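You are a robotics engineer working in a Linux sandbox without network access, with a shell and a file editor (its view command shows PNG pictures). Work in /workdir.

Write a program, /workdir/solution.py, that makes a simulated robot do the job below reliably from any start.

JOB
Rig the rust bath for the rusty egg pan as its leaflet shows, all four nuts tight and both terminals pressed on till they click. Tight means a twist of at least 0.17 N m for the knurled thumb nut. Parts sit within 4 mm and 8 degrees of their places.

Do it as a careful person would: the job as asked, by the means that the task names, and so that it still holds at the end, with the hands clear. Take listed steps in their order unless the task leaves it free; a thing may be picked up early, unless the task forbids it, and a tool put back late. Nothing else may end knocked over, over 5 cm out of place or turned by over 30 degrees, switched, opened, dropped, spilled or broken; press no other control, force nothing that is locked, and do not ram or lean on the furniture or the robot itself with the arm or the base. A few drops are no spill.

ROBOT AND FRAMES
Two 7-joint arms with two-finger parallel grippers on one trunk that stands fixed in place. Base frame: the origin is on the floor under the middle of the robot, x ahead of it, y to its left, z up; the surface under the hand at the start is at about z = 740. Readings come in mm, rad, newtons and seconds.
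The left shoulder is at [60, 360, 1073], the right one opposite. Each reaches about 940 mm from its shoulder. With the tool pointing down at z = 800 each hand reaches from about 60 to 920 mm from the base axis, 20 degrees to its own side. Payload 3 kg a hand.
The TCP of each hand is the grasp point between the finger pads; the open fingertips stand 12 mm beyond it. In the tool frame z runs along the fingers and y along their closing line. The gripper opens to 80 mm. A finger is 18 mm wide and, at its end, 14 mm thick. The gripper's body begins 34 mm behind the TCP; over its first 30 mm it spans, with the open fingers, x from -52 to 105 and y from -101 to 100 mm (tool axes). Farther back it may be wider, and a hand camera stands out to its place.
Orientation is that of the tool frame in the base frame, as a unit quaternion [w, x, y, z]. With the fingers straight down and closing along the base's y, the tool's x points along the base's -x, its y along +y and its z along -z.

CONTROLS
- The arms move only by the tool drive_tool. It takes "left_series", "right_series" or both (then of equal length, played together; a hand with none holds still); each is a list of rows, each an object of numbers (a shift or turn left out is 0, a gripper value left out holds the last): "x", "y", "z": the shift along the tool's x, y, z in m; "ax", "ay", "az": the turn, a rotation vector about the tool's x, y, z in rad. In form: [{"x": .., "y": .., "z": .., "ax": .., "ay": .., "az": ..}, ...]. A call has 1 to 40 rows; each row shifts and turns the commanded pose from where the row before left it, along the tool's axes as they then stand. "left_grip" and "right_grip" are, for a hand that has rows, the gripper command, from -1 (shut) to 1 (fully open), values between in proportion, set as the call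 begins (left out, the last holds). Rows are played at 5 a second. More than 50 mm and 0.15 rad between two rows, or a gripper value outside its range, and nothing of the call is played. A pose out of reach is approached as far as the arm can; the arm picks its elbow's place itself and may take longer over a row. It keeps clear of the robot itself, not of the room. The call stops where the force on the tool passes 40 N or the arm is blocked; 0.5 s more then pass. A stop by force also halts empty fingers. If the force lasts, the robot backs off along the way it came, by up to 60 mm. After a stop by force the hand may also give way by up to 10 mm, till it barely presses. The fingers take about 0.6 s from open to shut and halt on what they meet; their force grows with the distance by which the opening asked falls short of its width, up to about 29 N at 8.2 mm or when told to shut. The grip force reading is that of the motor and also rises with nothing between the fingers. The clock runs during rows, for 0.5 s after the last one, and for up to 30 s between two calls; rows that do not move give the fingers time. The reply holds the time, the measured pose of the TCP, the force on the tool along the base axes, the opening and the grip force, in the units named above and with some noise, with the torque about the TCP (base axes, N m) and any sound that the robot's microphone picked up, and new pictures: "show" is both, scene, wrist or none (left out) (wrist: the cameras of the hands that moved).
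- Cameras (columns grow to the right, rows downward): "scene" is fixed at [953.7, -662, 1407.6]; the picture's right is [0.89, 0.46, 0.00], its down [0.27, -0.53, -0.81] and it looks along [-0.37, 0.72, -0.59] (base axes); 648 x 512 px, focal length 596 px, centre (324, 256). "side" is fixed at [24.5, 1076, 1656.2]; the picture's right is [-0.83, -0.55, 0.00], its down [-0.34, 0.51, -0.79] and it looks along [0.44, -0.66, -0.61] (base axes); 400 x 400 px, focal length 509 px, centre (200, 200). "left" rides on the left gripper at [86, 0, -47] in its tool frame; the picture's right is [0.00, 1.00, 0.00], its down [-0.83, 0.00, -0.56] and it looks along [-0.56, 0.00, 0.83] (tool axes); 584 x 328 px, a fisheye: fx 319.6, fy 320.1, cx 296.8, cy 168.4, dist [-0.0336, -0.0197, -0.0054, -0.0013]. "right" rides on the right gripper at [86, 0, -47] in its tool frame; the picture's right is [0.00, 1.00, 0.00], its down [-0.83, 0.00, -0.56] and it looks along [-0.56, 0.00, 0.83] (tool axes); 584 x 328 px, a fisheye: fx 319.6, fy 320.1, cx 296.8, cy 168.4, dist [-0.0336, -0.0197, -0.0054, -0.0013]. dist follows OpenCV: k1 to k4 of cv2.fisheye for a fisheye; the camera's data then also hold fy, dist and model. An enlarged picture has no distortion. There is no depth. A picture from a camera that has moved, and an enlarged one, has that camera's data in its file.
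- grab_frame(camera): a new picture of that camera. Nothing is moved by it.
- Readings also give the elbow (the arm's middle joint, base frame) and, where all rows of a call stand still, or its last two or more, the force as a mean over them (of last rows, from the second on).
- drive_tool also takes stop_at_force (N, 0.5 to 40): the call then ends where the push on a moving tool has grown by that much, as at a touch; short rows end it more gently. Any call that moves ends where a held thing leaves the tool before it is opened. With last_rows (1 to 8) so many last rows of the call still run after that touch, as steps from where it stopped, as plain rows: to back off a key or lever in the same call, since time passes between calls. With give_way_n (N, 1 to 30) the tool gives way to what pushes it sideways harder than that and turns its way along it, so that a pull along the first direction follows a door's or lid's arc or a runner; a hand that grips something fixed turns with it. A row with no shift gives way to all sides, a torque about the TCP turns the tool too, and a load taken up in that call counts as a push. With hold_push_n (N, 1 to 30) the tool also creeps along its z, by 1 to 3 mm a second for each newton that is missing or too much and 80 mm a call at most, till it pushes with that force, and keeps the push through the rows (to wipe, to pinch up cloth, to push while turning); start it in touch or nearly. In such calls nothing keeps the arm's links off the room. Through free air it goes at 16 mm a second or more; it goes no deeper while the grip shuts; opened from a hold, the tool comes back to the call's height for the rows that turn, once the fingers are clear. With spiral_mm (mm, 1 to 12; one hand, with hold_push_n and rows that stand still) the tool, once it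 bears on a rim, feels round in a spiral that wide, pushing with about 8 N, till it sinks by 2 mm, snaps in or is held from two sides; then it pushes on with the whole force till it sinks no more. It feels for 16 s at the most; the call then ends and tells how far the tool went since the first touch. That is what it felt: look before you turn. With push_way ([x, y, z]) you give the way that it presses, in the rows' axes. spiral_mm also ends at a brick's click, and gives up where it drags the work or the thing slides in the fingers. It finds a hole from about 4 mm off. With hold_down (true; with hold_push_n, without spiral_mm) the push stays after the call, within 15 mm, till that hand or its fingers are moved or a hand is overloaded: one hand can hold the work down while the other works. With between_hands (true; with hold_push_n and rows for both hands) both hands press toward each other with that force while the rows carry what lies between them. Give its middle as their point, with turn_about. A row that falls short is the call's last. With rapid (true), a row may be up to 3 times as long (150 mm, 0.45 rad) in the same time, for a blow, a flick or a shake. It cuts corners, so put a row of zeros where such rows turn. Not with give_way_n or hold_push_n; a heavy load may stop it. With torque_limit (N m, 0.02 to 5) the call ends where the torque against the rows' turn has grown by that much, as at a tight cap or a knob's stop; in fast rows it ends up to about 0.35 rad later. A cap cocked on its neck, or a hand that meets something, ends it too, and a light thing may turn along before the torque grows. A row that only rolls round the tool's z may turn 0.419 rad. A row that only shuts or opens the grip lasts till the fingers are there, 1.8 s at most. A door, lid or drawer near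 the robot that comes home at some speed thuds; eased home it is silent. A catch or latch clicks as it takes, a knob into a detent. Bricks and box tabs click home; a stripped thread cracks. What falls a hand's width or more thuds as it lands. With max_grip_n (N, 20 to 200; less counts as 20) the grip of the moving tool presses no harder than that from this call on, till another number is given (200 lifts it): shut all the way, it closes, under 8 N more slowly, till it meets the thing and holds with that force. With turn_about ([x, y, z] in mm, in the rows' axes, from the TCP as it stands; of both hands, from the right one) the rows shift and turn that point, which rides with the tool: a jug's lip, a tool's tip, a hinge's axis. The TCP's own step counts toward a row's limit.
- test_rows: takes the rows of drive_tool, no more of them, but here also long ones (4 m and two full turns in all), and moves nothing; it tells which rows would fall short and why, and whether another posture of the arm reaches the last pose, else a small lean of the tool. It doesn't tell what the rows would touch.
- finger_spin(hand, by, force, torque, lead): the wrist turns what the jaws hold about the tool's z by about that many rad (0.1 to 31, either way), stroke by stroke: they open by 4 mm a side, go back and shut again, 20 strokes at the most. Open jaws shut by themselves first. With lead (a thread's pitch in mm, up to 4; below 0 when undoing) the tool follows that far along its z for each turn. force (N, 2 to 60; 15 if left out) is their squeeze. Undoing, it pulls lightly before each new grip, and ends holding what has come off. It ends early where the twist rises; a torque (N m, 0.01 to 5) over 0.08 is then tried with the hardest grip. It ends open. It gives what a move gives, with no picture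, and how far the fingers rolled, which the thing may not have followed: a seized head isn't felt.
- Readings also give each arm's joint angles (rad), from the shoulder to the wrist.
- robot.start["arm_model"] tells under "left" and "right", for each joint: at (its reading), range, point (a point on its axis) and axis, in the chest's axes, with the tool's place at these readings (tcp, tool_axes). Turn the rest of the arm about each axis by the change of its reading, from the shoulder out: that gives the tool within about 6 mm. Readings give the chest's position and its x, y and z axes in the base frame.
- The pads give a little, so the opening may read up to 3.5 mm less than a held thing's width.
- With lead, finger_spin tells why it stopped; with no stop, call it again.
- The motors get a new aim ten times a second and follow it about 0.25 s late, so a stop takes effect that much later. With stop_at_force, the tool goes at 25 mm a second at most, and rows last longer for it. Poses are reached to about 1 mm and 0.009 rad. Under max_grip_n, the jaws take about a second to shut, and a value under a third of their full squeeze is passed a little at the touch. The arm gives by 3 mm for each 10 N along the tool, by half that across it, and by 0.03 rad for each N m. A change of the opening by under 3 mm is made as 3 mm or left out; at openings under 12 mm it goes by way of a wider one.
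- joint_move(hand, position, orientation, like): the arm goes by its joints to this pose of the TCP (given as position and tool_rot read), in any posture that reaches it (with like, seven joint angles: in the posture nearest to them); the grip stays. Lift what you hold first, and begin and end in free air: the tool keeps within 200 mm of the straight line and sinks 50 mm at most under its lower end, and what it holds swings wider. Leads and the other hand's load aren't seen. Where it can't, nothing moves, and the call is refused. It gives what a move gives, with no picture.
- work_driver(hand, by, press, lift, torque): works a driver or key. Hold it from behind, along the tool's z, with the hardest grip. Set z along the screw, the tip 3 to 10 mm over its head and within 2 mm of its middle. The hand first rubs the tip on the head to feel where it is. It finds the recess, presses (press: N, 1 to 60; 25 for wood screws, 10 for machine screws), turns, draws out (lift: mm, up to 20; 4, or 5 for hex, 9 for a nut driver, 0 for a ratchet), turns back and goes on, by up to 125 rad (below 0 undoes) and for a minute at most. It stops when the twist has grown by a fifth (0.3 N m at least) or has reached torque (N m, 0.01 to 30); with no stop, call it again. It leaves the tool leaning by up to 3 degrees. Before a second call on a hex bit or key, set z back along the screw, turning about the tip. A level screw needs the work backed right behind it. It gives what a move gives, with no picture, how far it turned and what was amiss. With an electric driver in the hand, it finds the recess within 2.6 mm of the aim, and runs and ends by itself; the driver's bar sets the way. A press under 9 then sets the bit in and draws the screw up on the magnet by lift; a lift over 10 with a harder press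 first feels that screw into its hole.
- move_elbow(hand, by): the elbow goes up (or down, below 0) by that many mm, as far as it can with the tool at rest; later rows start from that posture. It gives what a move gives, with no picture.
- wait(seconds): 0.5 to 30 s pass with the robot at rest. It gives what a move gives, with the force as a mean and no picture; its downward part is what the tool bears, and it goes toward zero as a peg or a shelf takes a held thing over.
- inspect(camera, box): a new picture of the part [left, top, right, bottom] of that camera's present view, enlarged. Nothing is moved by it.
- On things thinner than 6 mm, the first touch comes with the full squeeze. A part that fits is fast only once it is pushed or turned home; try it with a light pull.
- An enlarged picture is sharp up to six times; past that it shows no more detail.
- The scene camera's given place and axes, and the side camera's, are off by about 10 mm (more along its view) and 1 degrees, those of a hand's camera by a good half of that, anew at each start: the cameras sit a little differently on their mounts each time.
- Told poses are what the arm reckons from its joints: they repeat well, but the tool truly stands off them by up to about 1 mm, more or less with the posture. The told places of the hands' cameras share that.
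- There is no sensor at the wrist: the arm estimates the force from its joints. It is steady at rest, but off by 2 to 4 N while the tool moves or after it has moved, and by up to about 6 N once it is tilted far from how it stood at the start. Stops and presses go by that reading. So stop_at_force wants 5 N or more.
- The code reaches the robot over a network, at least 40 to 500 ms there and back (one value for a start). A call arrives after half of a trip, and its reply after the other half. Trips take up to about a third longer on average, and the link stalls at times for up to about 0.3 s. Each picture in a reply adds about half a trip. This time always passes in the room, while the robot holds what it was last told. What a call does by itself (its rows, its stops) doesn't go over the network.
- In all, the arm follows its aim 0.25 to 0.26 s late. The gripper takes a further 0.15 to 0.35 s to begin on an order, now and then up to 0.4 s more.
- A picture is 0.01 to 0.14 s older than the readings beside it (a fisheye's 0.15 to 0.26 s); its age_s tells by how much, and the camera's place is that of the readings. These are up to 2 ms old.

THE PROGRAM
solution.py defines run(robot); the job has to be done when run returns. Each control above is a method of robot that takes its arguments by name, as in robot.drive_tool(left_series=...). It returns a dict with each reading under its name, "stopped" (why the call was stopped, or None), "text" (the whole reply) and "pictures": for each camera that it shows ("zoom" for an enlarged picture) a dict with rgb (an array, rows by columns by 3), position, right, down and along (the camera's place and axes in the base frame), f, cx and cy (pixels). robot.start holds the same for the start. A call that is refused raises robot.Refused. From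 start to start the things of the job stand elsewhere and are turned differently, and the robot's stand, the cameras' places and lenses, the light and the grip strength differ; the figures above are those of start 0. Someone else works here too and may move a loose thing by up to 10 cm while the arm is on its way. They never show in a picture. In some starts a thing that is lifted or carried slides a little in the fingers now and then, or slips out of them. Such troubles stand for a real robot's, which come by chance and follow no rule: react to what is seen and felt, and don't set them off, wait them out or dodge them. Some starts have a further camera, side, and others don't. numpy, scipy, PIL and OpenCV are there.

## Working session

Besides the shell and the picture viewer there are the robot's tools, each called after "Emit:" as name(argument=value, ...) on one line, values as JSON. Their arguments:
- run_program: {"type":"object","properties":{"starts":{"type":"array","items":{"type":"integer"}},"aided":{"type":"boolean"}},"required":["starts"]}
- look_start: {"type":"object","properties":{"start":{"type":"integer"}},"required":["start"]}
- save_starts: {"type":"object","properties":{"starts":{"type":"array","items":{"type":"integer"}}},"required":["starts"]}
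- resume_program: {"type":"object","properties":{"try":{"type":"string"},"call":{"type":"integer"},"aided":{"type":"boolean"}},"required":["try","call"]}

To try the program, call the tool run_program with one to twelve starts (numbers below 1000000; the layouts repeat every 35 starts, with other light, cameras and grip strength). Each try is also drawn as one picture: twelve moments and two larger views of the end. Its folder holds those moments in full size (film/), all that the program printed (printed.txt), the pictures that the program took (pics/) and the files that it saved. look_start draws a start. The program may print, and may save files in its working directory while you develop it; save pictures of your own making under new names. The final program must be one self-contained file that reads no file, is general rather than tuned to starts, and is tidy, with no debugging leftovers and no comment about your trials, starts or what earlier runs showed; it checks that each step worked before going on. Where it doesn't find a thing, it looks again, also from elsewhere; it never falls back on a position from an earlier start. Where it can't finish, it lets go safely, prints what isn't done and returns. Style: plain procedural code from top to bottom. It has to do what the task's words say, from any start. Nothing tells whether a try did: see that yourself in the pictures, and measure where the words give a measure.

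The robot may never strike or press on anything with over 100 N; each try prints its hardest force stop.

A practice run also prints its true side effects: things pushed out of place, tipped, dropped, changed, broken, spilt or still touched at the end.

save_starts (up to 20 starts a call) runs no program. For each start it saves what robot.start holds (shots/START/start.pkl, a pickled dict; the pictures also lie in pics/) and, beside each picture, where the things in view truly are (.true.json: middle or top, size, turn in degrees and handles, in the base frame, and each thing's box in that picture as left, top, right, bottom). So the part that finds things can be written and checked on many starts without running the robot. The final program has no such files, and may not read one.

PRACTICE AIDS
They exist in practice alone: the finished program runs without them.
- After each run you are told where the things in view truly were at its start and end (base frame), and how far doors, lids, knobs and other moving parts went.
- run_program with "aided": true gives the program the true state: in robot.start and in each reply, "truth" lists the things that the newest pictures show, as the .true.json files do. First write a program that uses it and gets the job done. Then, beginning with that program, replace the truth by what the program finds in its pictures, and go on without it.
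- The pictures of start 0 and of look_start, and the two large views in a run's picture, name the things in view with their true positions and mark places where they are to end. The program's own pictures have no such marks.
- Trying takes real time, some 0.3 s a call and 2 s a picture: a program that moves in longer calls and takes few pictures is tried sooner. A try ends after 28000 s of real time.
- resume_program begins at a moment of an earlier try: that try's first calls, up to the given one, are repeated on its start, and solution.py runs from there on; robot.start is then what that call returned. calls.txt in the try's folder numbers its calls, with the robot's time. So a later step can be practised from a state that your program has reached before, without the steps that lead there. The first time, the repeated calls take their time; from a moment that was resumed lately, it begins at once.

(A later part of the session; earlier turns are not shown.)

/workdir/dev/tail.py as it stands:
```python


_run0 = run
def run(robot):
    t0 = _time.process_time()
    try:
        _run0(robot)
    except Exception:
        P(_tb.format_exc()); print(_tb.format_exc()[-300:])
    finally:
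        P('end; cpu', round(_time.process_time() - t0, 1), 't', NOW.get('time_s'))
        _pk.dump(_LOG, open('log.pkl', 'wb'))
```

View /workdir/tmp/a.png

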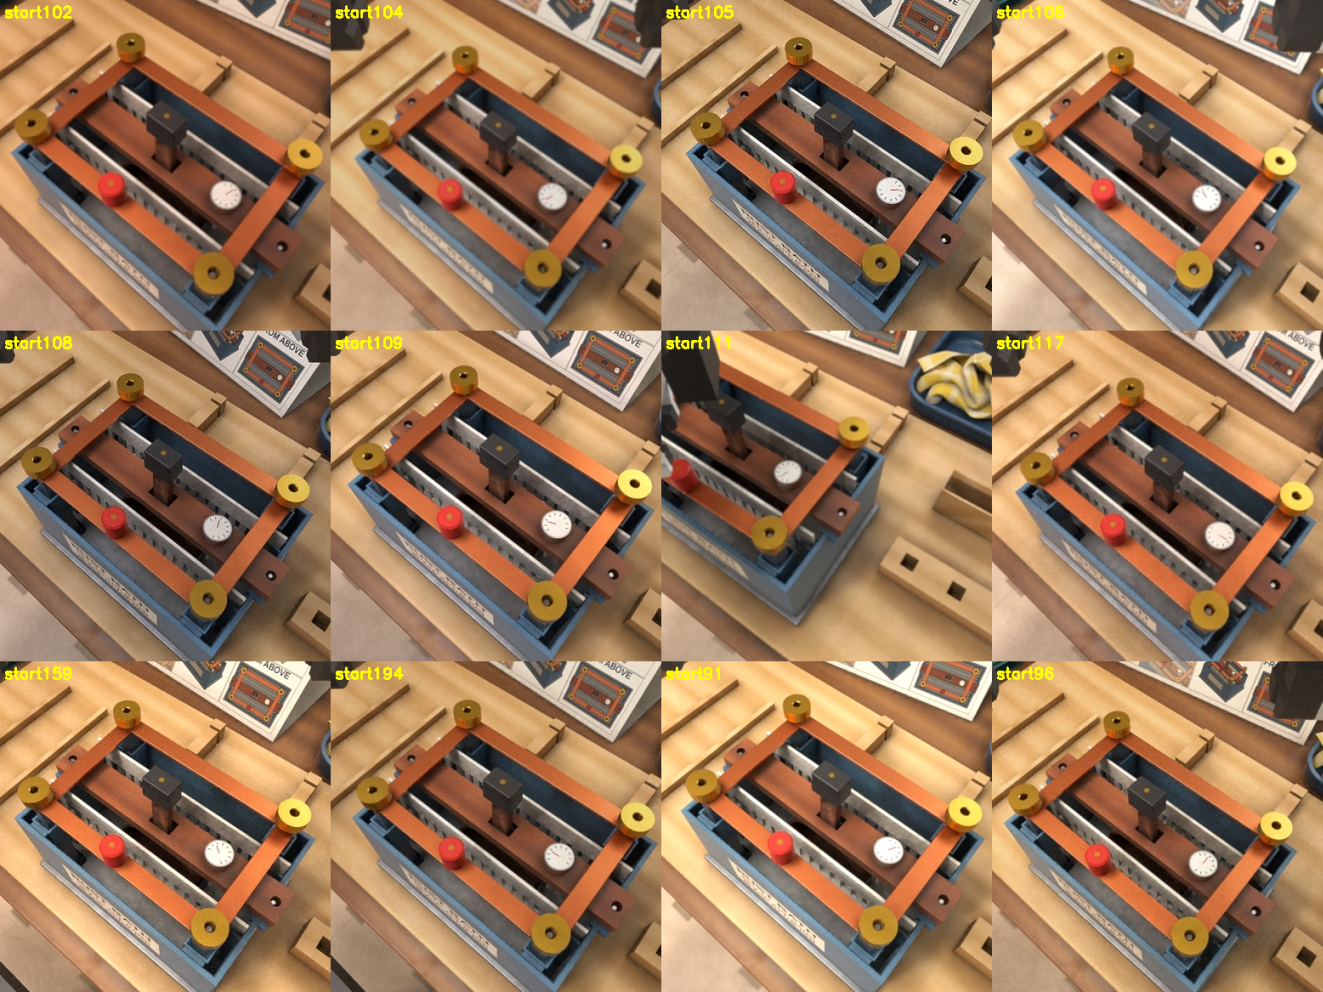

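```bash
cd /workdir && wc -l src/* && cat src/70_job*
```

```text
   90 src/00_head.py
  103 src/10_shapes.py
   59 src/15_kit.py
  159 src/20_vision.py
  114 src/25_world.py
  188 src/30_motion.py
  113 src/40_calibrate.py
  190 src/45_finding.py
  196 src/50_planning.py
  135 src/55_locating.py
  252 src/60_handling.py
  142 src/70_job.py
 1741 total
# ---------------------------------------------------------------- the job

def choose_hand(name):
    """Picks a hand that reaches both the stand and the seat of a large part. Gives False where that is in doubt."""
    part = PARTS[name]
    pick, put = part['stand'] @ part['hold'], on_tank(part['seat']) @ part['hold']
    for hand, make_way in zip(hands_for(name), (watch_tank, park)):
        if np.any(failures_near(hand, np.array([pick, put]))):
            return False
        make_way(OTHER[hand])
        if reachable(hand, pick, shift(z=part['entry'] + 35) @ put, put):
            part['taker'] = hand
            return True
    return False


def check_stand(name):
    """Looks whether a large part is at its stand, and notes how it stands."""
    part = PARTS[name]
    middle, size = middle_and_size(name, part['stand'])
    approach(part['taker'], viewpoint(middle, max(1.15 * size, 230), 0, -10), opening=80)
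    views = [look_at(part['taker'], name, part['stand'])]
    slides = (0, -10, 10, -20, 20, -30, 30) if np.ptp(part['shape']['edges'][:, 0, 1]) > 120 else (0,)
    pose, quality = max((fit_part(name, views, shift(y=slide) @ part['stand'], (3, 3, 0.4, *part['sway'], 0.04), (6, 4, 3, 2, 1, 1))
                         for slide in slides), key=lambda fit: fit[1])
    if quality > 0.35:
        part['pose'] = pose
    return quality > 0.35


def plain_way(name):
    """How a large part goes straight from its stand to its seat, if it can; told as by plan()."""
    part = PARTS[name]
    if not choose_hand(name):
        if 'link' in name:
            part['stand'] = PARTS['bridge']['stand']
        return None
    if not check_stand(name):
        return None
    opening, heights = part['width'] + 20, swollen(height_map(name), 3)
    fingers = skin(both_fingers(FINGER, opening)['solids'], 4)
    for slide in (0, -4, -8, -12, -18, -24, 4, 8) if 'link' in name else (0,):
        hold = shift(y=slide) @ part['hold']
        if over(apply(part['pose'] @ hold, fingers), heights).min() > 0:
            return hold, part['width'], opening, on_tank(part['seat']), True
    return None


def advance(name):
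    """Takes the part one step nearer to its seat: into the open, to a better stand or onto the seat itself."""
    part = PARTS[name]
    way = None if part['small'] else plain_way(name)
    if way is None:
        locate(name)
        way = plan(name, False) or plan(name, True)
    if way is None:
        return drag(name)
    hold, size, opening, target, is_seat = way
    grasp(name, hold, size, opening)
    if not is_seat:
        lift(name)
        return put_down(name, target)
    seats = turned(on_tank(part['seat']), part['turns'])
    seat = min(seats, key=lambda seat: apart(part['shape'], seat, part['pose']))
    if not is_home(name, part['pose'], seat, part['proud'] + 1):
        SOUNDS.clear()
        lift(name)
        seat = lower_onto(name, target)
    fasten(name, seat)


def recover(name):
    """Gets the hand clear after a step that failed. A part that is still held goes back to where it was taken from."""
    part = PARTS[name]
    hand = part['taker']
    if not part['hand'] or width(hand) < 0.5:
        part['hand'] = None
        set_opening(hand, max(width(hand), part.get('size', 0)) + part['slack'])
    move(hand, shift(z=40) @ tool(hand), step=15)
    if part['hand']:
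        try:
            put_down(name, part['pose'])
        except Trouble:
            if part['hand']:
                lay_aside(name)


def install(name):
    troubles = []
    for _ in range(20):
        try:
            advance(name)
        except Trouble as trouble:
            print(f'Trying again: {trouble}.')
            troubles.append(str(trouble))
            recover(name)
        if PARTS[name]['done']:
            return
        if any(troubles.count(trouble) > 5 for trouble in troubles):
            break
    raise Trouble(f'the {name} could not be fitted')


def check_rig():
    """Looks the finished rig over from two sides."""
    views = []
    for yaw in (40, 130):
        approach('right', on_tank(viewpoint((0, 0, 140), 330, yaw, -5)), opening=80)
        views.append(registered(look('right')))
    for name, part in PARTS.items():
        if part['small'] or 'link' in name:
            pose, quality = fit_part(name, views, part['pose'], (1.5, 1.5, 1, 0.02, 0.02, 0.02))
            part['done'] = quality > 0.2 and is_home(name, pose, part['pose'], 0)


def stand_clear():
    """Lets go of whatever is still held, on the first thing that bears it, and takes the hands away."""
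    for name, part in PARTS.items():
        if part['hand']:
            lower(part['hand'], at_height(aimed(part['hand']), 0), force=7)
            let_go(name)
    for hand in BASE:
        park(hand)


def run(robot):
    lay_out_kit()
    try:
        find_tank(robot)
        for name in [name for name, part in PARTS.items() if not part['done']]:
            if name == 'thermometer':
                measure_post()
            install(name)
        check_rig()
    except Exception as trouble:
        print(f'Stopping: {trouble}.')
    try:
        stand_clear()
    except Exception as trouble:
        print(f'The hands are not all clear: {trouble}.')
    undone = [name for name, part in PARTS.items() if not part['done']]
    print('Not done: ' + ', '.join(undone) if undone else 'The rust bath is rigged.')
```

```bash
cd /workdir && cat build.py && cat tmp/fin.py tmp/ed.py && cat dev/hooks.py
```

```text
#!/usr/bin/env python3
"""build.py final | build.py dev [exp.py] [resume RUN STAGE] [k=v]"""
import sys, glob, base64, pickle
src = '\n\n'.join(open(f).read() for f in sorted(glob.glob('/workdir/src/*.py')))
a = sys.argv[1:]
if a[0] == 'dev':
    DEV = {}
    if 'resume' in a:
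        i = a.index('resume'); run = sorted(glob.glob(f'/workdir/runs/{a[i+1]}*'))[-1]
        raw = open(glob.glob(f'{run}/**/state_{a[i+2]}.pkl', recursive=True)[0], 'rb').read()
        DEV.update(state=base64.b64encode(raw).decode(), stage=a[i+2])
        if 'TINT' not in pickle.loads(raw):
            g = {}; exec(open('/workdir/tmp/lib.py').read(), g); r = a[i+1]
            g['state'](r, 'tank'); g['lay_out_kit'](); S = g['shots'](r); ns = sorted(S)
            DEV['tint'] = {h: [float(t) for t in g['board_tint'](h, [g['getview'](S, n) for n in k])] for h, k in (('left', ns[:4]), ('right', ns[4:8]))}
        print('try', run.split('/')[-1], 'call', pickle.loads(raw)['N'])
    DEV.update({s.split('=')[0]: eval(s.split('=')[1]) for s in a if '=' in s})
    src += open('/workdir/dev/hooks.py').read() + f'\nDEV = {DEV!r}\n'
    for s in a:
        if s.endswith('.py'): src += '\n' + open('/workdir/dev/' + s).read()
    src += open('/workdir/dev/tail.py').read()
compile(src, 'solution.py', 'exec')
open('/workdir/solution.py', 'w').write(src)
# fin.py BATCH : last picture of each run
import sys,glob,os,cv2,numpy as np
sys.path.insert(0,'/workdir/tmp'); from mont import mont
ims=[]
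for d in sorted(glob.glob(f'/workdir/runs/{sys.argv[1]}_*')):
    fs=sorted(glob.glob(d+'/pics/*_zoom.png'),key=lambda f:int(os.path.basename(f).split('_')[0]))
    i=cv2.imread(fs[-int(sys.argv[2]) if len(sys.argv)>2 else -2])[::-1,::-1]; h=i.shape[0]; i=i[h//6:-h//6,h//6:-h//6].copy()
    cv2.putText(i,d.split('_')[-1],(5,20),0,0.6,(0,255,255),2); ims.append(i)
cv2.imwrite('/workdir/tmp/a.png',mont(ims,4,0.85))
def sub(p,*pairs):
    import glob
    p=glob.glob('/workdir/'+p+'*')[0]
    s=open(p).read()
    for a,b in pairs:
        assert a in s,(p,a)
        s=s.replace(a,b)
    open(p,'w').write(s)
def between(p,a,b,new):
    import glob
    p=glob.glob('/workdir/'+p+'*')[0]
    s=open(p).read(); i=s.index(a); j=s.index(b,i+1) if b else len(s)
    open(p,'w').write(s[:i]+new+s[j:])


# ================= DEV HOOKS =================
import pickle as _pk, base64 as _b64, traceback as _tb, time as _time
np.set_printoptions(suppress=True, linewidth=200, precision=2)
_LOG = []; _N = [0]; _K = [0]
_STD = ('time_s', 'left_', 'right_', 'chest ')
_F = open('log.txt', 'w')
def P(*a):
    print(f'[{_N[0]}]', *a, file=_F, flush=True)
def SAY(*a):
    P(*a); print(f'[{_N[0]}]', *a)
def ps(T):
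    return f'{np.round(T[:3,3],1)} {np.round(np.degrees(turn_of(T)),1)}'
_call0 = call
def call(control, **a):
    _N[0] += 1
    r = _call0(control, **a)
    rec = {k: v for k, v in r.items() if k not in ('pictures', 'text', 'truth')}
    rec['text'] = r.get('text')
    rec['pictures'] = {c: {k: v for k, v in p.items() if k != 'rgb'} for c, p in (r.get('pictures') or {}).items()}
    _LOG.append((_N[0], control, {k: v for k, v in a.items() if not k.endswith('series')}, rec))
    extra = [l for l in (r.get('text') or '').split('\n') if l and not l.startswith(_STD) and 'joints allow' not in l and not l.startswith(('stops so far','hardest press')) and control!='move_elbow']
    if control not in ('inspect', 'test_rows', 'grab_frame') and extra and DEV.get('verbose', 1):
        P('  >', control, ' | '.join(extra).replace("the force on the tool changed by as much as was asked; the commanded pose now lies on the row's line, as far along as the tool got", 'touch')[:400])
    return r
def overlay(views, shape, pose, guess=None, tag=''):
    ims = []
    for view in views:
        img = view['rgb'][:, :, ::-1].copy()
        for T, col in ((guess, (255, 0, 255)), (pose, (0, 255, 0))):
            if T is None: continue
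            e = visible_edges(view, shape, T)
            for u, v in project(view, apply(T, e[:, 0])):
                cv2.circle(img, (int(round(u * 8)), int(round(v * 8))), 7, col, -1, cv2.LINE_AA, 3)
        img = img[::-1, ::-1].copy()
        cv2.putText(img, f'{_N[0]} {tag}', (5, 20), 0, 0.6, (0, 255, 255), 2)
        ims.append(img)
    _K[0] += 1
    for i, img in enumerate(ims):
        cv2.imwrite(f'ov_{_N[0]:04d}_{_K[0]:03d}_{i}.jpg', img, [1, 88])
def checkpoint(name):
    state = dict(AIM=AIM, BASE=BASE, MOUNT=MOUNT, TINT=TINT, NOW={k: v for k, v in NOW.items() if k not in ('truth', 'arm_model')},
                 PARTS={n: {k: v for k, v in p.items() if k not in ('shape', 'kind')} for n, p in PARTS.items()}, N=_N[0],
                 lens={h: {k: v for k, v in l.items() if k not in ('rgb', 'smooth')} for h, l in LINK['lens'].items()})
    _pk.dump(state, open(f'state_{name}.pkl', 'wb'))
    P('=== checkpoint', name, 't', NOW.get('time_s'))
def restore(robot):
    state = _pk.loads(_b64.b64decode(DEV['state']))
    AIM.update(state['AIM']); BASE.update(state['BASE']); MOUNT.update(state['MOUNT']); NOW.update(state['NOW'])
    if 'lay_out_kit' in globals(): lay_out_kit()
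    for n, p in state['PARTS'].items():
        if n in PARTS:
            PARTS[n].update({k: p[k] for k in ('pose', 'hand', 'grip', 'size', 'done', 'taker') if k in p})
            if 'seated' in p: PARTS[n]['done'] = p['seated']
    for n in loose_parts(): PARTS[n]['stand'] = PARTS['post']['pose'] @ inv(POST_TOP) @ PARTS[n]['stand']
    TINT.update(state.get('TINT') or DEV['tint'])
    _N[0] = state['N']; LINK.update(robot=robot, lens=state['lens'])
    NOW.update({k: v for k, v in robot.start.items() if k != 'pictures'})
def truth_of(name):
    """nearest true thing of that kind: centre in the tank frame by the true origin"""
    return None
if 'fit_part' in globals():
    _fp0 = fit_part
    def fit_part(name, views, guess, spread, *a, **k):
        import sys as _s
        T, q = _fp0(name, views, guess, spread, *a, **k)
        who = _s._getframe(1).f_code.co_name
        piv = k.get('pivot'); piv = guess if piv is None else piv
        if who in ('<genexpr>', 'drawn_in'): return T, q
        if who == 'fit_held': who = _s._getframe(3).f_code.co_name
        if who == 'refined' and _s._getframe(2).f_code.co_name != 'examine' or name == 'tank': return T, q
        if not DEV.get('quiet'):
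            P(f'{who}: {name} q={q:.2f} {ps(T)} d={ps(inv(piv) @ T @ inv(guess) @ piv)}', *[ps(v['error']) for v in views if 'error' in v])
        if q < DEV.get('ovq', 0): overlay([among(v, name) for v in views], PARTS[name]['shape'], T, guess, f'{name} {q:.2f}')
        return T, q

_sp0 = search_pose
def search_pose(name, views, place):
    T, c, q = _sp0(name, views, place)
    P(f'search: {name} cover={c:.2f} q={q:.2f} heart={np.round(apply(T, heart_of(name)), 1)} axis={np.round(T[:3, 2], 2)} from={np.round(place)}')
    if DEV.get('ovs', 1): overlay([among(v, name) for v in views], PARTS[name]['shape'], T, None, f'{name} c{c:.2f} q{q:.2f}')
    _pk.dump(dict(name=name, place=place, result=T, poses={n: (p['pose'], p['done']) for n, p in PARTS.items()},
                  views=[dict({k: x for k, x in v.items() if k != 'smooth'}, rgb=cv2.imencode('.png', v['rgb'])[1]) for v in views]), open(f'search_{_N[0]:04d}.pkl', 'wb'))
    return T, c, q
_si0 = sightings
def sightings(name, views):
    r = _si0(name, views)
    P('sightings', name, *[np.round(apply(T, heart_of(name))) for T in r])
    return r
_plan0=plan
def fit_held(name,views,now,wary,_f=fit_held):
    g=PARTS[name]['grip']; _f(name,views,now,wary); d=PARTS[name]['grip']@inv(g)
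    if norm(d[:3,3])>2.5 or norm(turn_of(d))>.05: P('SLID',name,ps(d)); overlay([among(v, name) for v in views], PARTS[name]['shape'], now@PARTS[name]['grip'], now@g, f'{name} slid')
def plan(name,gap):
    t=_time.process_time(); w=_plan0(name,gap); part=PARTS[name]
    if not w: P('NO PLAN',name,gap)
    if w: P('PLAN',name,part['taker'],'size',w[1],'seat' if w[4] else np.round(w[3][:3,3]),'pick',ps(part['pose']@w[0]),'lean',round(180-tilt_of(part['pose']@w[0])),round(180-tilt_of(w[3]@w[0])),f'{_time.process_time()-t:.1f}s')
    return w
_pd0=plan_drag
def plan_drag(name):
    s,w=_pd0(name); P('DRAG',name,ps(s),'lean',round(180-tilt_of(s)),w); return s,w
_lg0=let_go
def let_go(name):
    h=PARTS[name]['hand']; P('let go',name,ps(pose_of(name)),'lean',round(180-tilt_of(tool(h))),'w',width(h),'F',NOW[h+'_ft_force']); _lg0(name)
_adv0=advance
def advance(name):
    P('--- advance',name,'t',NOW['time_s'])
    try: _adv0(name)
    except Trouble as e: P('TROUBLE',e); raise
_ft0=follow_tank
def follow_tank(hand):
    _ft0(hand); P('follow_tank',ps(PARTS['tank']['pose']))
_in0=install
def install(name):
    try: _in0(name)
    except Exception: P(_tb.format_exc()[-900:]); raise
    checkpoint(name.replace(' ',''))
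_cr0=check_stand
def check_stand(name):
    r=_cr0(name); P('check_rack',name,r,PARTS[name]['taker'],ps(PARTS[name]['pose']) if PARTS[name]['pose'] is not None else None); return r
```

```bash
cd /workdir && cat src/00_head* src/10_shapes* src/15_kit* src/20_vision*
```

```text
"""Rigs the rust bath for the egg pan as its leaflet shows.

Lengths are in mm. Poses are 4 x 4 matrices in the tank's frame: the origin lies on the board under the
middle of the tank, x points away from the tank's label, y along the tank to the left, z up.
"""
import contextlib
import itertools
import math

import cv2
import numpy as np
from numpy.linalg import inv, norm
from scipy.spatial.transform import Rotation

OTHER = {'left': 'right', 'right': 'left'}
SIDE = {'left': 1, 'right': -1}

LINK = {}       # the robot itself
NOW = {}        # the newest readings
AIM = {}        # per hand: the commanded pose in the base frame
BASE = {}       # per hand: the tank's frame in the base frame, as that arm reckons it
MOUNT = {}      # per hand: how its camera truly sits off its told place
TINT = {}       # per hand: the board's colour in its camera
AWKWARD = {'left': [], 'right': []}     # per hand: the poses that it failed to get to
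SOUNDS = []     # what the microphone has picked up
PARTS = {}      # per part: its shape, its last known pose and the hand that holds it


class Trouble(Exception):
    """A step did not work."""


# ---------------------------------------------------------------- poses

def frame(place=(0, 0, 0), turn=(0, 0, 0)):
    pose = np.eye(4)
    pose[:3, :3] = cv2.Rodrigues(np.array(turn, float))[0]
    pose[:3, 3] = place
    return pose


def shift(x=0.0, y=0.0, z=0.0):
    return frame((x, y, z))


def spin(axis, degrees):
    return frame(turn=math.radians(degrees) * np.eye(3)['xyz'.index(axis)])


def turned(pose, count, rest=np.eye(4)):
    return np.array([pose @ spin('z', 360 * k / count) @ rest for k in range(count)])


def apply(pose, points):
    return np.asarray(points, float) @ pose[:3, :3].T + pose[:3, 3]


def placed_at(poses, points):
    return points @ poses[:, :3, :3].transpose(0, 2, 1) + poses[:, None, :3, 3]


def turn_of(pose):
    return Rotation.from_matrix(pose[:3, :3]).as_rotvec()


def unit(vectors):
    return vectors / (norm(vectors, axis=-1, keepdims=True) + 1e-12)


def swing(a, b):
    """The least turn that takes direction a to direction b, as a rotation vector."""
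    axis = np.cross(a, b)
    return unit(axis + [1e-12, 0, 0]) * math.atan2(norm(axis), np.dot(a, b))


def tilt_of(pose):
    return math.degrees(math.acos(np.clip(pose[2, 2], -1, 1)))


def downward(place=(0, 0, 0), yaw=0.0, pitch=0.0):
    """A tool pose. At yaw 0 the camera is on the robot's side; pitch lowers the camera's side of the hand."""
    return frame(place) @ spin('z', yaw) @ spin('y', 180 - pitch)


def lean_and_yaw(hand, pose):
    """Splits a tool's orientation into its lean from the vertical and its yaw within that wrist's range."""
    lean = swing([0, 0, -1], pose[:3, 2])
    level = frame(turn=-lean) @ pose
    least = -180 - 65 * SIDE[hand]
    return lean, (math.degrees(math.atan2(-level[1, 0], -level[0, 0])) - least) % 360 + least
# ---------------------------------------------------------------- shapes
# A shape has solids (pose, half sizes, round or not) and points along its edges.
# An edge point is a row of four vectors: its place, the edge's direction and the normals of the two faces.

def straight_edge(a, b, first, second):
    count = int(np.clip(norm(b - a) / 3, 6, 30))
    places = a + np.linspace(0.1, 0.9, count)[:, None] * (b - a) if count < 10 else np.linspace(a, b, count + 2)[1:-1]
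    return np.array([[p, unit(b - a), first, second] for p in places])


def round_edge(radius, z, facing):
    angles = np.linspace(0, 2 * np.pi, int(np.clip(4 * radius, 20, 72)), endpoint=False)
    out = np.column_stack([np.cos(angles), np.sin(angles), 0 * angles])
    return np.array([[radius * n + [0, 0, z], [-n[1], n[0], 0], [0, 0, facing], n] for n in out])


def moved(shape, pose):
    edges = shape['edges'] @ pose[:3, :3].T
    edges[:, 0] += pose[:3, 3]
    return {'solids': [(pose @ at, half, is_round) for at, half, is_round in shape['solids']], 'edges': edges}


def joined(*shapes):
    return {'solids': [solid for shape in shapes for solid in shape['solids']],
            'edges': np.concatenate([shape['edges'] for shape in shapes])}


def block(x, y, z):
    """A box between the given pairs of limits."""
    low, high = np.sort([x, y, z], axis=1).T.astype(float)
    half, axes, edges = (high - low) / 2, np.eye(3), []
    for k, i, j in itertools.product(range(3), (-1, 1), (-1, 1)):
        first, second = i * axes[k - 1], j * axes[k - 2]
        middle = (first + second) * half
        edges.append(straight_edge(middle - axes[k] * half, middle + axes[k] * half, first, second))
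    return moved({'solids': [(np.eye(4), half, False)], 'edges': np.concatenate(edges)}, frame((low + high) / 2))


def rod(diameter, z, x=0.0, y=0.0):
    """An upright cylinder between the given pair of heights."""
    radius, half = diameter / 2, (z[1] - z[0]) / 2
    edges = np.concatenate([round_edge(radius, half, 1), round_edge(radius, -half, -1)])
    return moved({'solids': [(np.eye(4), np.array([radius, radius, half]), True)], 'edges': edges}, shift(x, y, z[0] + half))


def opening(size, z, x=0.0, y=0.0, facing=1):
    """The rim of a round or rectangular hole in a level face."""
    if np.isscalar(size):
        edges = round_edge(size / 2, 0, facing)
    else:
        corners = np.array([[1, 1, 0], [-1, 1, 0], [-1, -1, 0], [1, -1, 0]]) * [size[0] / 2, size[1] / 2, 0]
        edges = np.concatenate([straight_edge(corners[k - 1], corners[k], [0, 0, facing], [0, 0, facing]) for k in range(4)])
    edges[:, 3] = edges[:, 2]
    return moved({'solids': [], 'edges': edges}, shift(x, y, z))


def mere_bulk(shape):
    return dict(shape, edges=shape['edges'][:0])


def mere_edges(shape, keep=None):
    return {'solids': [], 'edges': shape['edges'] if keep is None else shape['edges'][keep(*shape['edges'][:, 0].T)]}


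def around(size, middle=0.0):
    return middle - size / 2, middle + size / 2


def hidden(points, eye, solids, swell=0.0):
    """Which of the points the solids hide from the eye."""
    result = np.zeros(len(points), bool)
    for at, half, is_round in solids:
        half = half + swell
        start = (points - at[:3, 3]) @ at[:3, :3]
        way = (eye - points) @ at[:3, :3] + 1e-9
        first, last = np.sort([(-half - start) / way, (half - start) / way], axis=0)
        enter, leave = np.maximum(first.max(1), 0), np.minimum(last.min(1), 1)
        if is_round:
            nearest = np.clip(-(start[:, :2] * way[:, :2]).sum(1) / (way[:, :2] ** 2).sum(1), enter, leave)
            leave = np.where(norm(start[:, :2] + nearest[:, None] * way[:, :2], axis=1) < half[0], leave, -1)
        result |= enter < leave
    return result


def inside(points, solids):
    return hidden(points, points, solids)


def skin(solids, spacing):
    """Points all over the faces of the solids."""
    found = []
    for (at, half, is_round), k in itertools.product(solids, range(3)):
        lines = [np.linspace(-size, size, 2 if j == k else int(2 * size / spacing) + 2) for j, size in enumerate(half)]
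        points = np.stack(np.meshgrid(*lines), -1).reshape(-1, 3)
        if is_round:
            points[:, :2] = unit(points[:, :2]) * np.abs(points[:, :2]).max(1, keepdims=True)
        found.append(apply(at, points))
    return np.concatenate(found)


def apart(shape, first, second):
    """How far the shape's points lie apart at the two poses, at the most."""
    return norm(apply(first, shape['edges'][:, 0]) - apply(second, shape['edges'][:, 0]), axis=1).max()
# ---------------------------------------------------------------- the kit and the hand

RIM = 120.0
CORNERS = [(58, 90), (-58, 90), (58, -90), (-58, -90)]
SIGNS = (1, -1)

TANK_BODY = block(around(158.2), around(232.1), (6, RIM))
TANK_RIM = mere_edges(TANK_BODY, lambda x, y, z: (z > RIM - 1) & (abs(x) > 23))
TANK = joined(
    TANK_RIM,
    mere_edges(opening((148.5, 222), RIM), lambda x, y, z: (abs(y) < 75)),
    *[opening((23.7, 23.7), RIM, x, y) for x, y in CORNERS],
    *[opening((15, 15), RIM - 2.6, x, y) for x, y in CORNERS],
    *[mere_edges(opening((40, 15.4), RIM, 0, s * 116), lambda x, y, z: abs(y) > 123) for s in SIGNS],
    *[mere_bulk(block((s * 74.3, s * 79), around(232), (0, RIM))) for s in SIGNS],
    *[mere_bulk(block(around(158), (s * 111, s * 116), (0, RIM))) for s in SIGNS])
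TANK_FOOT = block(around(166), around(242), (0, 6))
TANK_FITTINGS = joined(TANK_FOOT, *[block((s * 11, s * 14.5), around(104), (0, 60)) for s in SIGNS],
                       *[block(around(23.7, x), around(23.7, y), (90, RIM - 3.5)) for x, y in CORNERS])

TOLD_CAMERA = shift(85.7, 0, -47.1) @ spin('y', -34.21) @ spin('z', 90)
PAD = joined(*[{'solids': [], 'edges': straight_edge(np.array(a), np.array(b), first, second)} for a, b, first, second in (
    ((8.7, 9.4, -4.5), (8.7, 9.4, 9.5), (1, 0, 0), (0, 1, 0)),
    ((8.7, 8.5, 9.9), (8.7, 1, 9.9), (1, 0, 0), (0, 0, 1)),
    ((-8, 8.75, -5), (8, 8.75, -5), (0, 0, -1), (0, 1, 1)),
    ((-8.7, 2.5, -5.35), (-8.7, 8, -5.35), (0, 0, -1), (-1, 0, 0)))])
FINGER = joined(block(around(17.4), (0, 13.5), (-5, 12)), block(around(19), (3, 19), (-14, -5)), block(around(21), (3, 26), (-36, -14)))
PALM = joined(block(around(39), around(202), (-62, -34)), block(around(49), around(202), (-135, -62)),
              block(around(62), around(80), (-110, -78)), block((-52, -25), around(38), (-82, -45)),
              moved(block(around(25), around(44), around(25)), shift(86.3, 0, -65.5) @ spin('y', -34)),
              moved(block(around(60), around(16), around(9)), shift(53, 0, -82) @ spin('y', -21)),
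              block(around(70), (-90, 0), (-152, -105)), rod(90, (-165, -105)), rod(120, (-300, -165)))
FOREARM = joined(moved(rod(104, around(250)), spin('x', 90)), block(around(100), around(220), (-260, 0)))


def both_fingers(shape, width):
    one = moved(shape, shift(y=width / 2))
    return joined(one, moved(one, np.diag([1.0, -1, 1, 1])))


PAN = joined(moved(joined(rod(99, around(19)), opening(93, -9.5, facing=-1)), shift(z=49.3) @ spin('y', 90)),
             mere_edges(moved(rod(16.6, around(8)), shift(z=163.2) @ spin('y', 90)), lambda x, y, z: z > 163),
             mere_edges(block(around(8), around(16.6), (98, 163)), lambda x, y, z: abs(z - 130.5) < 32),
             mere_bulk(block(around(8), around(16.6), (97, 168))))
SCREEN = block(around(3), around(220), (0, 124))
ANODE = joined(block(around(14), around(14), (0, 132)), rod(6, (132, 146.5)))
BRIDGE = joined(block(around(32), around(250), (0, 12)), opening(18, 12, y=-59.5),
                *[opening(size, z, y=y, facing=facing) for z, facing in ((12, 1), (0, -1))
                  for size, y in (((14, 24), 0), (7, -59.5), (8.3, 116), (8.3, -116))])
SHORT_LINK, LONG_LINK = (joined(block(around(16), around(2 * half + 18), (0, 3)),
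                                *[opening(9, z, y=s * half, facing=facing) for z, facing in ((3, 1), (0, -1)) for s in SIGNS])
                         for half in (58, 90))
TERMINAL_LINK = joined(LONG_LINK, rod(14, (3, 5.5)), rod(8, (5.5, 17.5)))
THERMOMETER = joined(rod(24, (68, 81)), rod(3.6, (5, 68)), mere_bulk(rod(1.5, (0, 5))))
NUT = joined(rod(26, (4, 15)), rod(15, (0, 4)), opening(7.7, 15), opening(7.7, 0, facing=-1))
RED_CAP = joined(rod(19, (0, 20.4)), mere_bulk(rod(15, (20, 21.8))), opening(16, 21.8), opening(4, 21.8), opening(9.5, 0, facing=-1))
BLACK_CAP = joined(block(around(16.4), around(26.2), (0, 22.6)), opening(4, 23), opening((11.5, 20.7), 0, facing=-1),
                   mere_edges(block(around(16.4), around(26.2), (0, 14.3)), lambda x, y, z: z > 14.2))
POST = joined(rod(20, (-72, 0)), opening(7.5, 0))
# ---------------------------------------------------------------- cameras

def make_view(picture, hand=None):
    """A picture with its camera. A hand's picture is put into the tank's frame by that hand's calibration."""
    told = frame(picture['position'])
    told[:3, :3] = Rotation.from_matrix(np.column_stack([picture['right'], picture['down'], picture['along']])).as_matrix()
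    view = {key: picture[key] for key in ('rgb', 'f', 'cx', 'cy', 'fy', 'dist') if key in picture}
    view['smooth'] = cv2.GaussianBlur(np.sqrt(picture['rgb'].astype(np.float32) / 255 + 0.01), (0, 0), 1.0)
    view.update(told=told, pose=told, blockers=[])
    if hand:
        view.update(told_tool=told_pose(hand), tint=TINT.get(hand))
        told[:3, 3] = apply(view['told_tool'], TOLD_CAMERA[:3, 3])
        view['pose'] = inv(BASE[hand]) @ camera_pose(view, MOUNT[hand])
        view['blockers'] = [solid for either in BASE for solid in hand_shape(either, either != hand)['solids']]
    return view


def camera_pose(view, mount):
    return view['told_tool'] @ mount @ inv(view['told_tool']) @ view['told']


def project(view, points):
    local = (np.asarray(points, float) - view['pose'][:3, 3]) @ view['pose'][:3, :3]
    if 'dist' in view:
        radius = np.hypot(local[..., 0], local[..., 1]) + 1e-9
        angle = np.arctan2(radius, local[..., 2])
        scale = np.where(angle < 1.2, angle * np.polyval([*view['dist'][::-1], 1], angle ** 2), 1e3) / radius
    else:
        scale = 1 / np.maximum(local[..., 2], 1e-3)
    return np.stack([view['cx'] - 0.5 + view['f'] * scale * local[..., 0],
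                     view['cy'] - 0.5 + view.get('fy', view['f']) * scale * local[..., 1]], -1)


def rays(view, pixels):
    flat = (np.asarray(pixels, float) + 0.5 - [view['cx'], view['cy']]) / view['f']
    return unit(np.concatenate([flat, np.ones_like(flat[..., :1])], -1) @ view['pose'][:3, :3].T)


def on_level(view, pixels, z):
    way, eye = rays(view, pixels), view['pose'][:3, 3]
    return eye + way * ((z - eye[2]) / way[..., 2])[..., None]


def in_picture(view, pixels, margin=0.0):
    size = np.array(view['rgb'].shape[1::-1])
    return ((pixels >= margin) & (pixels <= size - 1 - margin)).all(-1)


def sample(image, pixels):
    grid = np.asarray(pixels, np.float32)
    return cv2.remap(image, grid[..., 0], grid[..., 1], cv2.INTER_LINEAR, borderMode=cv2.BORDER_REPLICATE)


def blueness(view):
    colour = view['smooth']
    return 3 * (colour[..., 2] - colour[..., 0]) / colour.sum(2)


def darkness(view):
    return -0.3 * np.log(view['smooth'].mean(2))


# ---------------------------------------------------------------- fitting shapes to pictures

def visible_edges(view, shape, pose):
    """The shape's edge points in view, in its own frame; only its outline where the view has a cue."""
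    eye = apply(inv(pose), view['pose'][:3, 3])
    edges = shape['edges']
    facing = np.einsum('nk,nfk->nf', eye - edges[:, 0], edges[:, 2:]) > 0
    found = [edges[facing.sum(1) == 1 if 'cue' in view else facing.any(1)]]
    for at, half, is_round in shape['solids']:
        local = apply(inv(at), eye)
        if is_round and len(edges) and norm(local[:2]) > 1.05 * half[0]:
            for sign in SIGNS:
                angle = math.atan2(local[1], local[0]) + sign * math.acos(half[0] / norm(local[:2]))
                out = at[:3, :3] @ [math.cos(angle), math.sin(angle), 0]
                middle, length = at[:3, 3] + half[0] * out, half[2] * at[:3, 2]
                found.append(straight_edge(middle - length, middle + length, out, out))
    edges = np.concatenate(found)
    edges = edges[~hidden(edges[:, 0] + 0.1 * (edges[:, 2] + edges[:, 3]), eye, shape['solids'], -0.05)]
    places = apply(pose, edges[:, 0])
    return edges[in_picture(view, project(view, places), 4) & ~hidden(places, view['pose'][:3, 3], view['blockers'], 0.5)]


def search_edges(view, edges, pose, reach):
    """For each edge point the sharpest change of colour within `reach` mm across it."""
    places = apply(pose, edges[:, 0])
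    pixels = project(view, places)
    along = unit(project(view, apply(pose, edges[:, 0] + 0.1 * edges[:, 1])) - pixels)
    outward = project(view, apply(pose, edges[:, 0] + 0.1 * (edges[:, 2] + edges[:, 3]))) - pixels
    across = along[:, ::-1] * [1, -1]
    across[(across * outward).sum(1) < 0] *= -1
    scale = view['f'] / norm(places - view['pose'][:3, 3], axis=1)
    stride = np.maximum(1.0, scale / 6)
    span = np.maximum(reach * scale / stride, 2.0)[:, None]
    steps = np.arange(-int(span.max()) - 3, int(span.max()) + 4)
    grid = pixels[:, None] + steps[None, :, None] * (across * stride[:, None])[:, None]
    profile = sum(sample(view.get('cue', view['smooth']), grid + k * along[:, None]) for k in (-2, 0, 2)) / 3
    change = (profile[:, 2:] - profile[:, :-2]) / 2
    strength = np.maximum(-change, 0) if 'cue' in view else norm(change, axis=2)
    before, here, after, steps = strength[:, :-2], strength[:, 1:-1], strength[:, 2:], steps[2:-2]
    score = here * (here >= after) * (here > before) * (1 - 0.6 * (steps / span) ** 2) * (np.abs(steps) <= span + 0.5)
    best = np.arange(len(edges)), score.argmax(1)
    bend = np.minimum(before[best] - 2 * here[best] + after[best], -1e-9)
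    offset = (steps[best[1]] + np.clip(0.5 * (before[best] - after[best]) / bend, -0.5, 0.5)) * stride
    return pixels + offset[:, None] * across, across, scale, np.clip((score[best] - 0.004) / 0.015, 0, 1)


def fit_edges(scene, spread, reaches):
    """Adjusts the parameters of scene(x) -> [(view, shape, pose)] till the shapes' edges lie on the pictures' edges.

    `spread` tells how far each parameter is expected to be from zero, `reaches` the search width in mm, round by
    round. Gives the parameters and the share of the edges in view that was found.
    """
    spread = np.array(spread, float)
    basis = np.diag(spread)[spread > 0]
    x = np.zeros(len(basis))
    for reach in reaches:
        entries = scene(x @ basis)
        models = [visible_edges(*entry) for entry in entries]
        if sum(len(edges) for edges in models) < 12:
            return x @ basis, 0.0
        found = [search_edges(view, edges, pose, reach) for (view, _, pose), edges in zip(entries, models) if len(edges)]
        spots, across, scale, weight = (np.concatenate(column) for column in zip(*found))

        def misses(y):
            pixels = [project(view, apply(pose, edges[:, 0])) for (view, _, pose), edges in zip(scene(y @ basis), models)]
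            return ((np.concatenate(pixels) - spots) * across).sum(1) / scale

        miss = misses(x)
        slope = np.column_stack([(misses(x + 0.01 * nudge) - miss) * 100 for nudge in np.eye(len(x))])
        step = np.zeros(len(x))
        for softness in (0.6, 0.4, 0.25, 0.15, 0.15):
            noise = max(softness * reach, 0.12)
            trust = weight / (1 + ((miss + slope @ step) / noise) ** 2) ** 2 / (3 * noise) ** 2
            step = -np.linalg.solve(slope.T @ (slope * trust[:, None]) + np.eye(len(x)), slope.T @ (trust * miss) + x)
        x = x + step
    close = np.abs(miss + slope @ step) < np.maximum(0.4, 0.8 / scale)
    return x @ basis, float((np.minimum(2 * weight, 1) * close).mean())


def fit_pose(views, shape, guess, spread, reaches, pivot=None):
    """The shape's pose and the quality of the fit. `spread` holds three shifts and three turns along the pivot's axes."""
    pivot = guess if pivot is None else pivot
    rest = inv(pivot) @ guess
    x, quality = fit_edges(lambda x: [(view, shape, pivot @ frame(x[:3], x[3:]) @ rest) for view in views], spread, reaches)
    return pivot @ frame(x[:3], x[3:]) @ rest, quality


def outline_contrast(view, shape, poses, gap):
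    """For each pose of a convex shape: how much of its outline has the view's cue inside but not outside."""
    edges, turns, places = shape['edges'][::len(shape['edges']) // 90 + 1], poses[:, :3, :3], poses[:, None, :3, 3]
    points = np.einsum('pij,nj->pni', turns, edges[:, 0]) + places
    normals = np.einsum('pij,nfj->pnfi', turns, edges[:, 2:])
    outline = (np.einsum('pni,pnfi->pnf', view['pose'][:3, 3] - points, normals) > 0).sum(2) == 1
    inner, outer = (project(view, points + sign * gap * normals.sum(2)) for sign in (-1, 1))
    contrast = np.clip((sample(view['cue'], inner) - sample(view['cue'], outer)) / 0.15, -1, 1)
    seen = outline & in_picture(view, outer)
    return (contrast * seen).sum(1) / (0.8 * seen.sum(1) + 0.2 * outline.sum(1) + 1)
```

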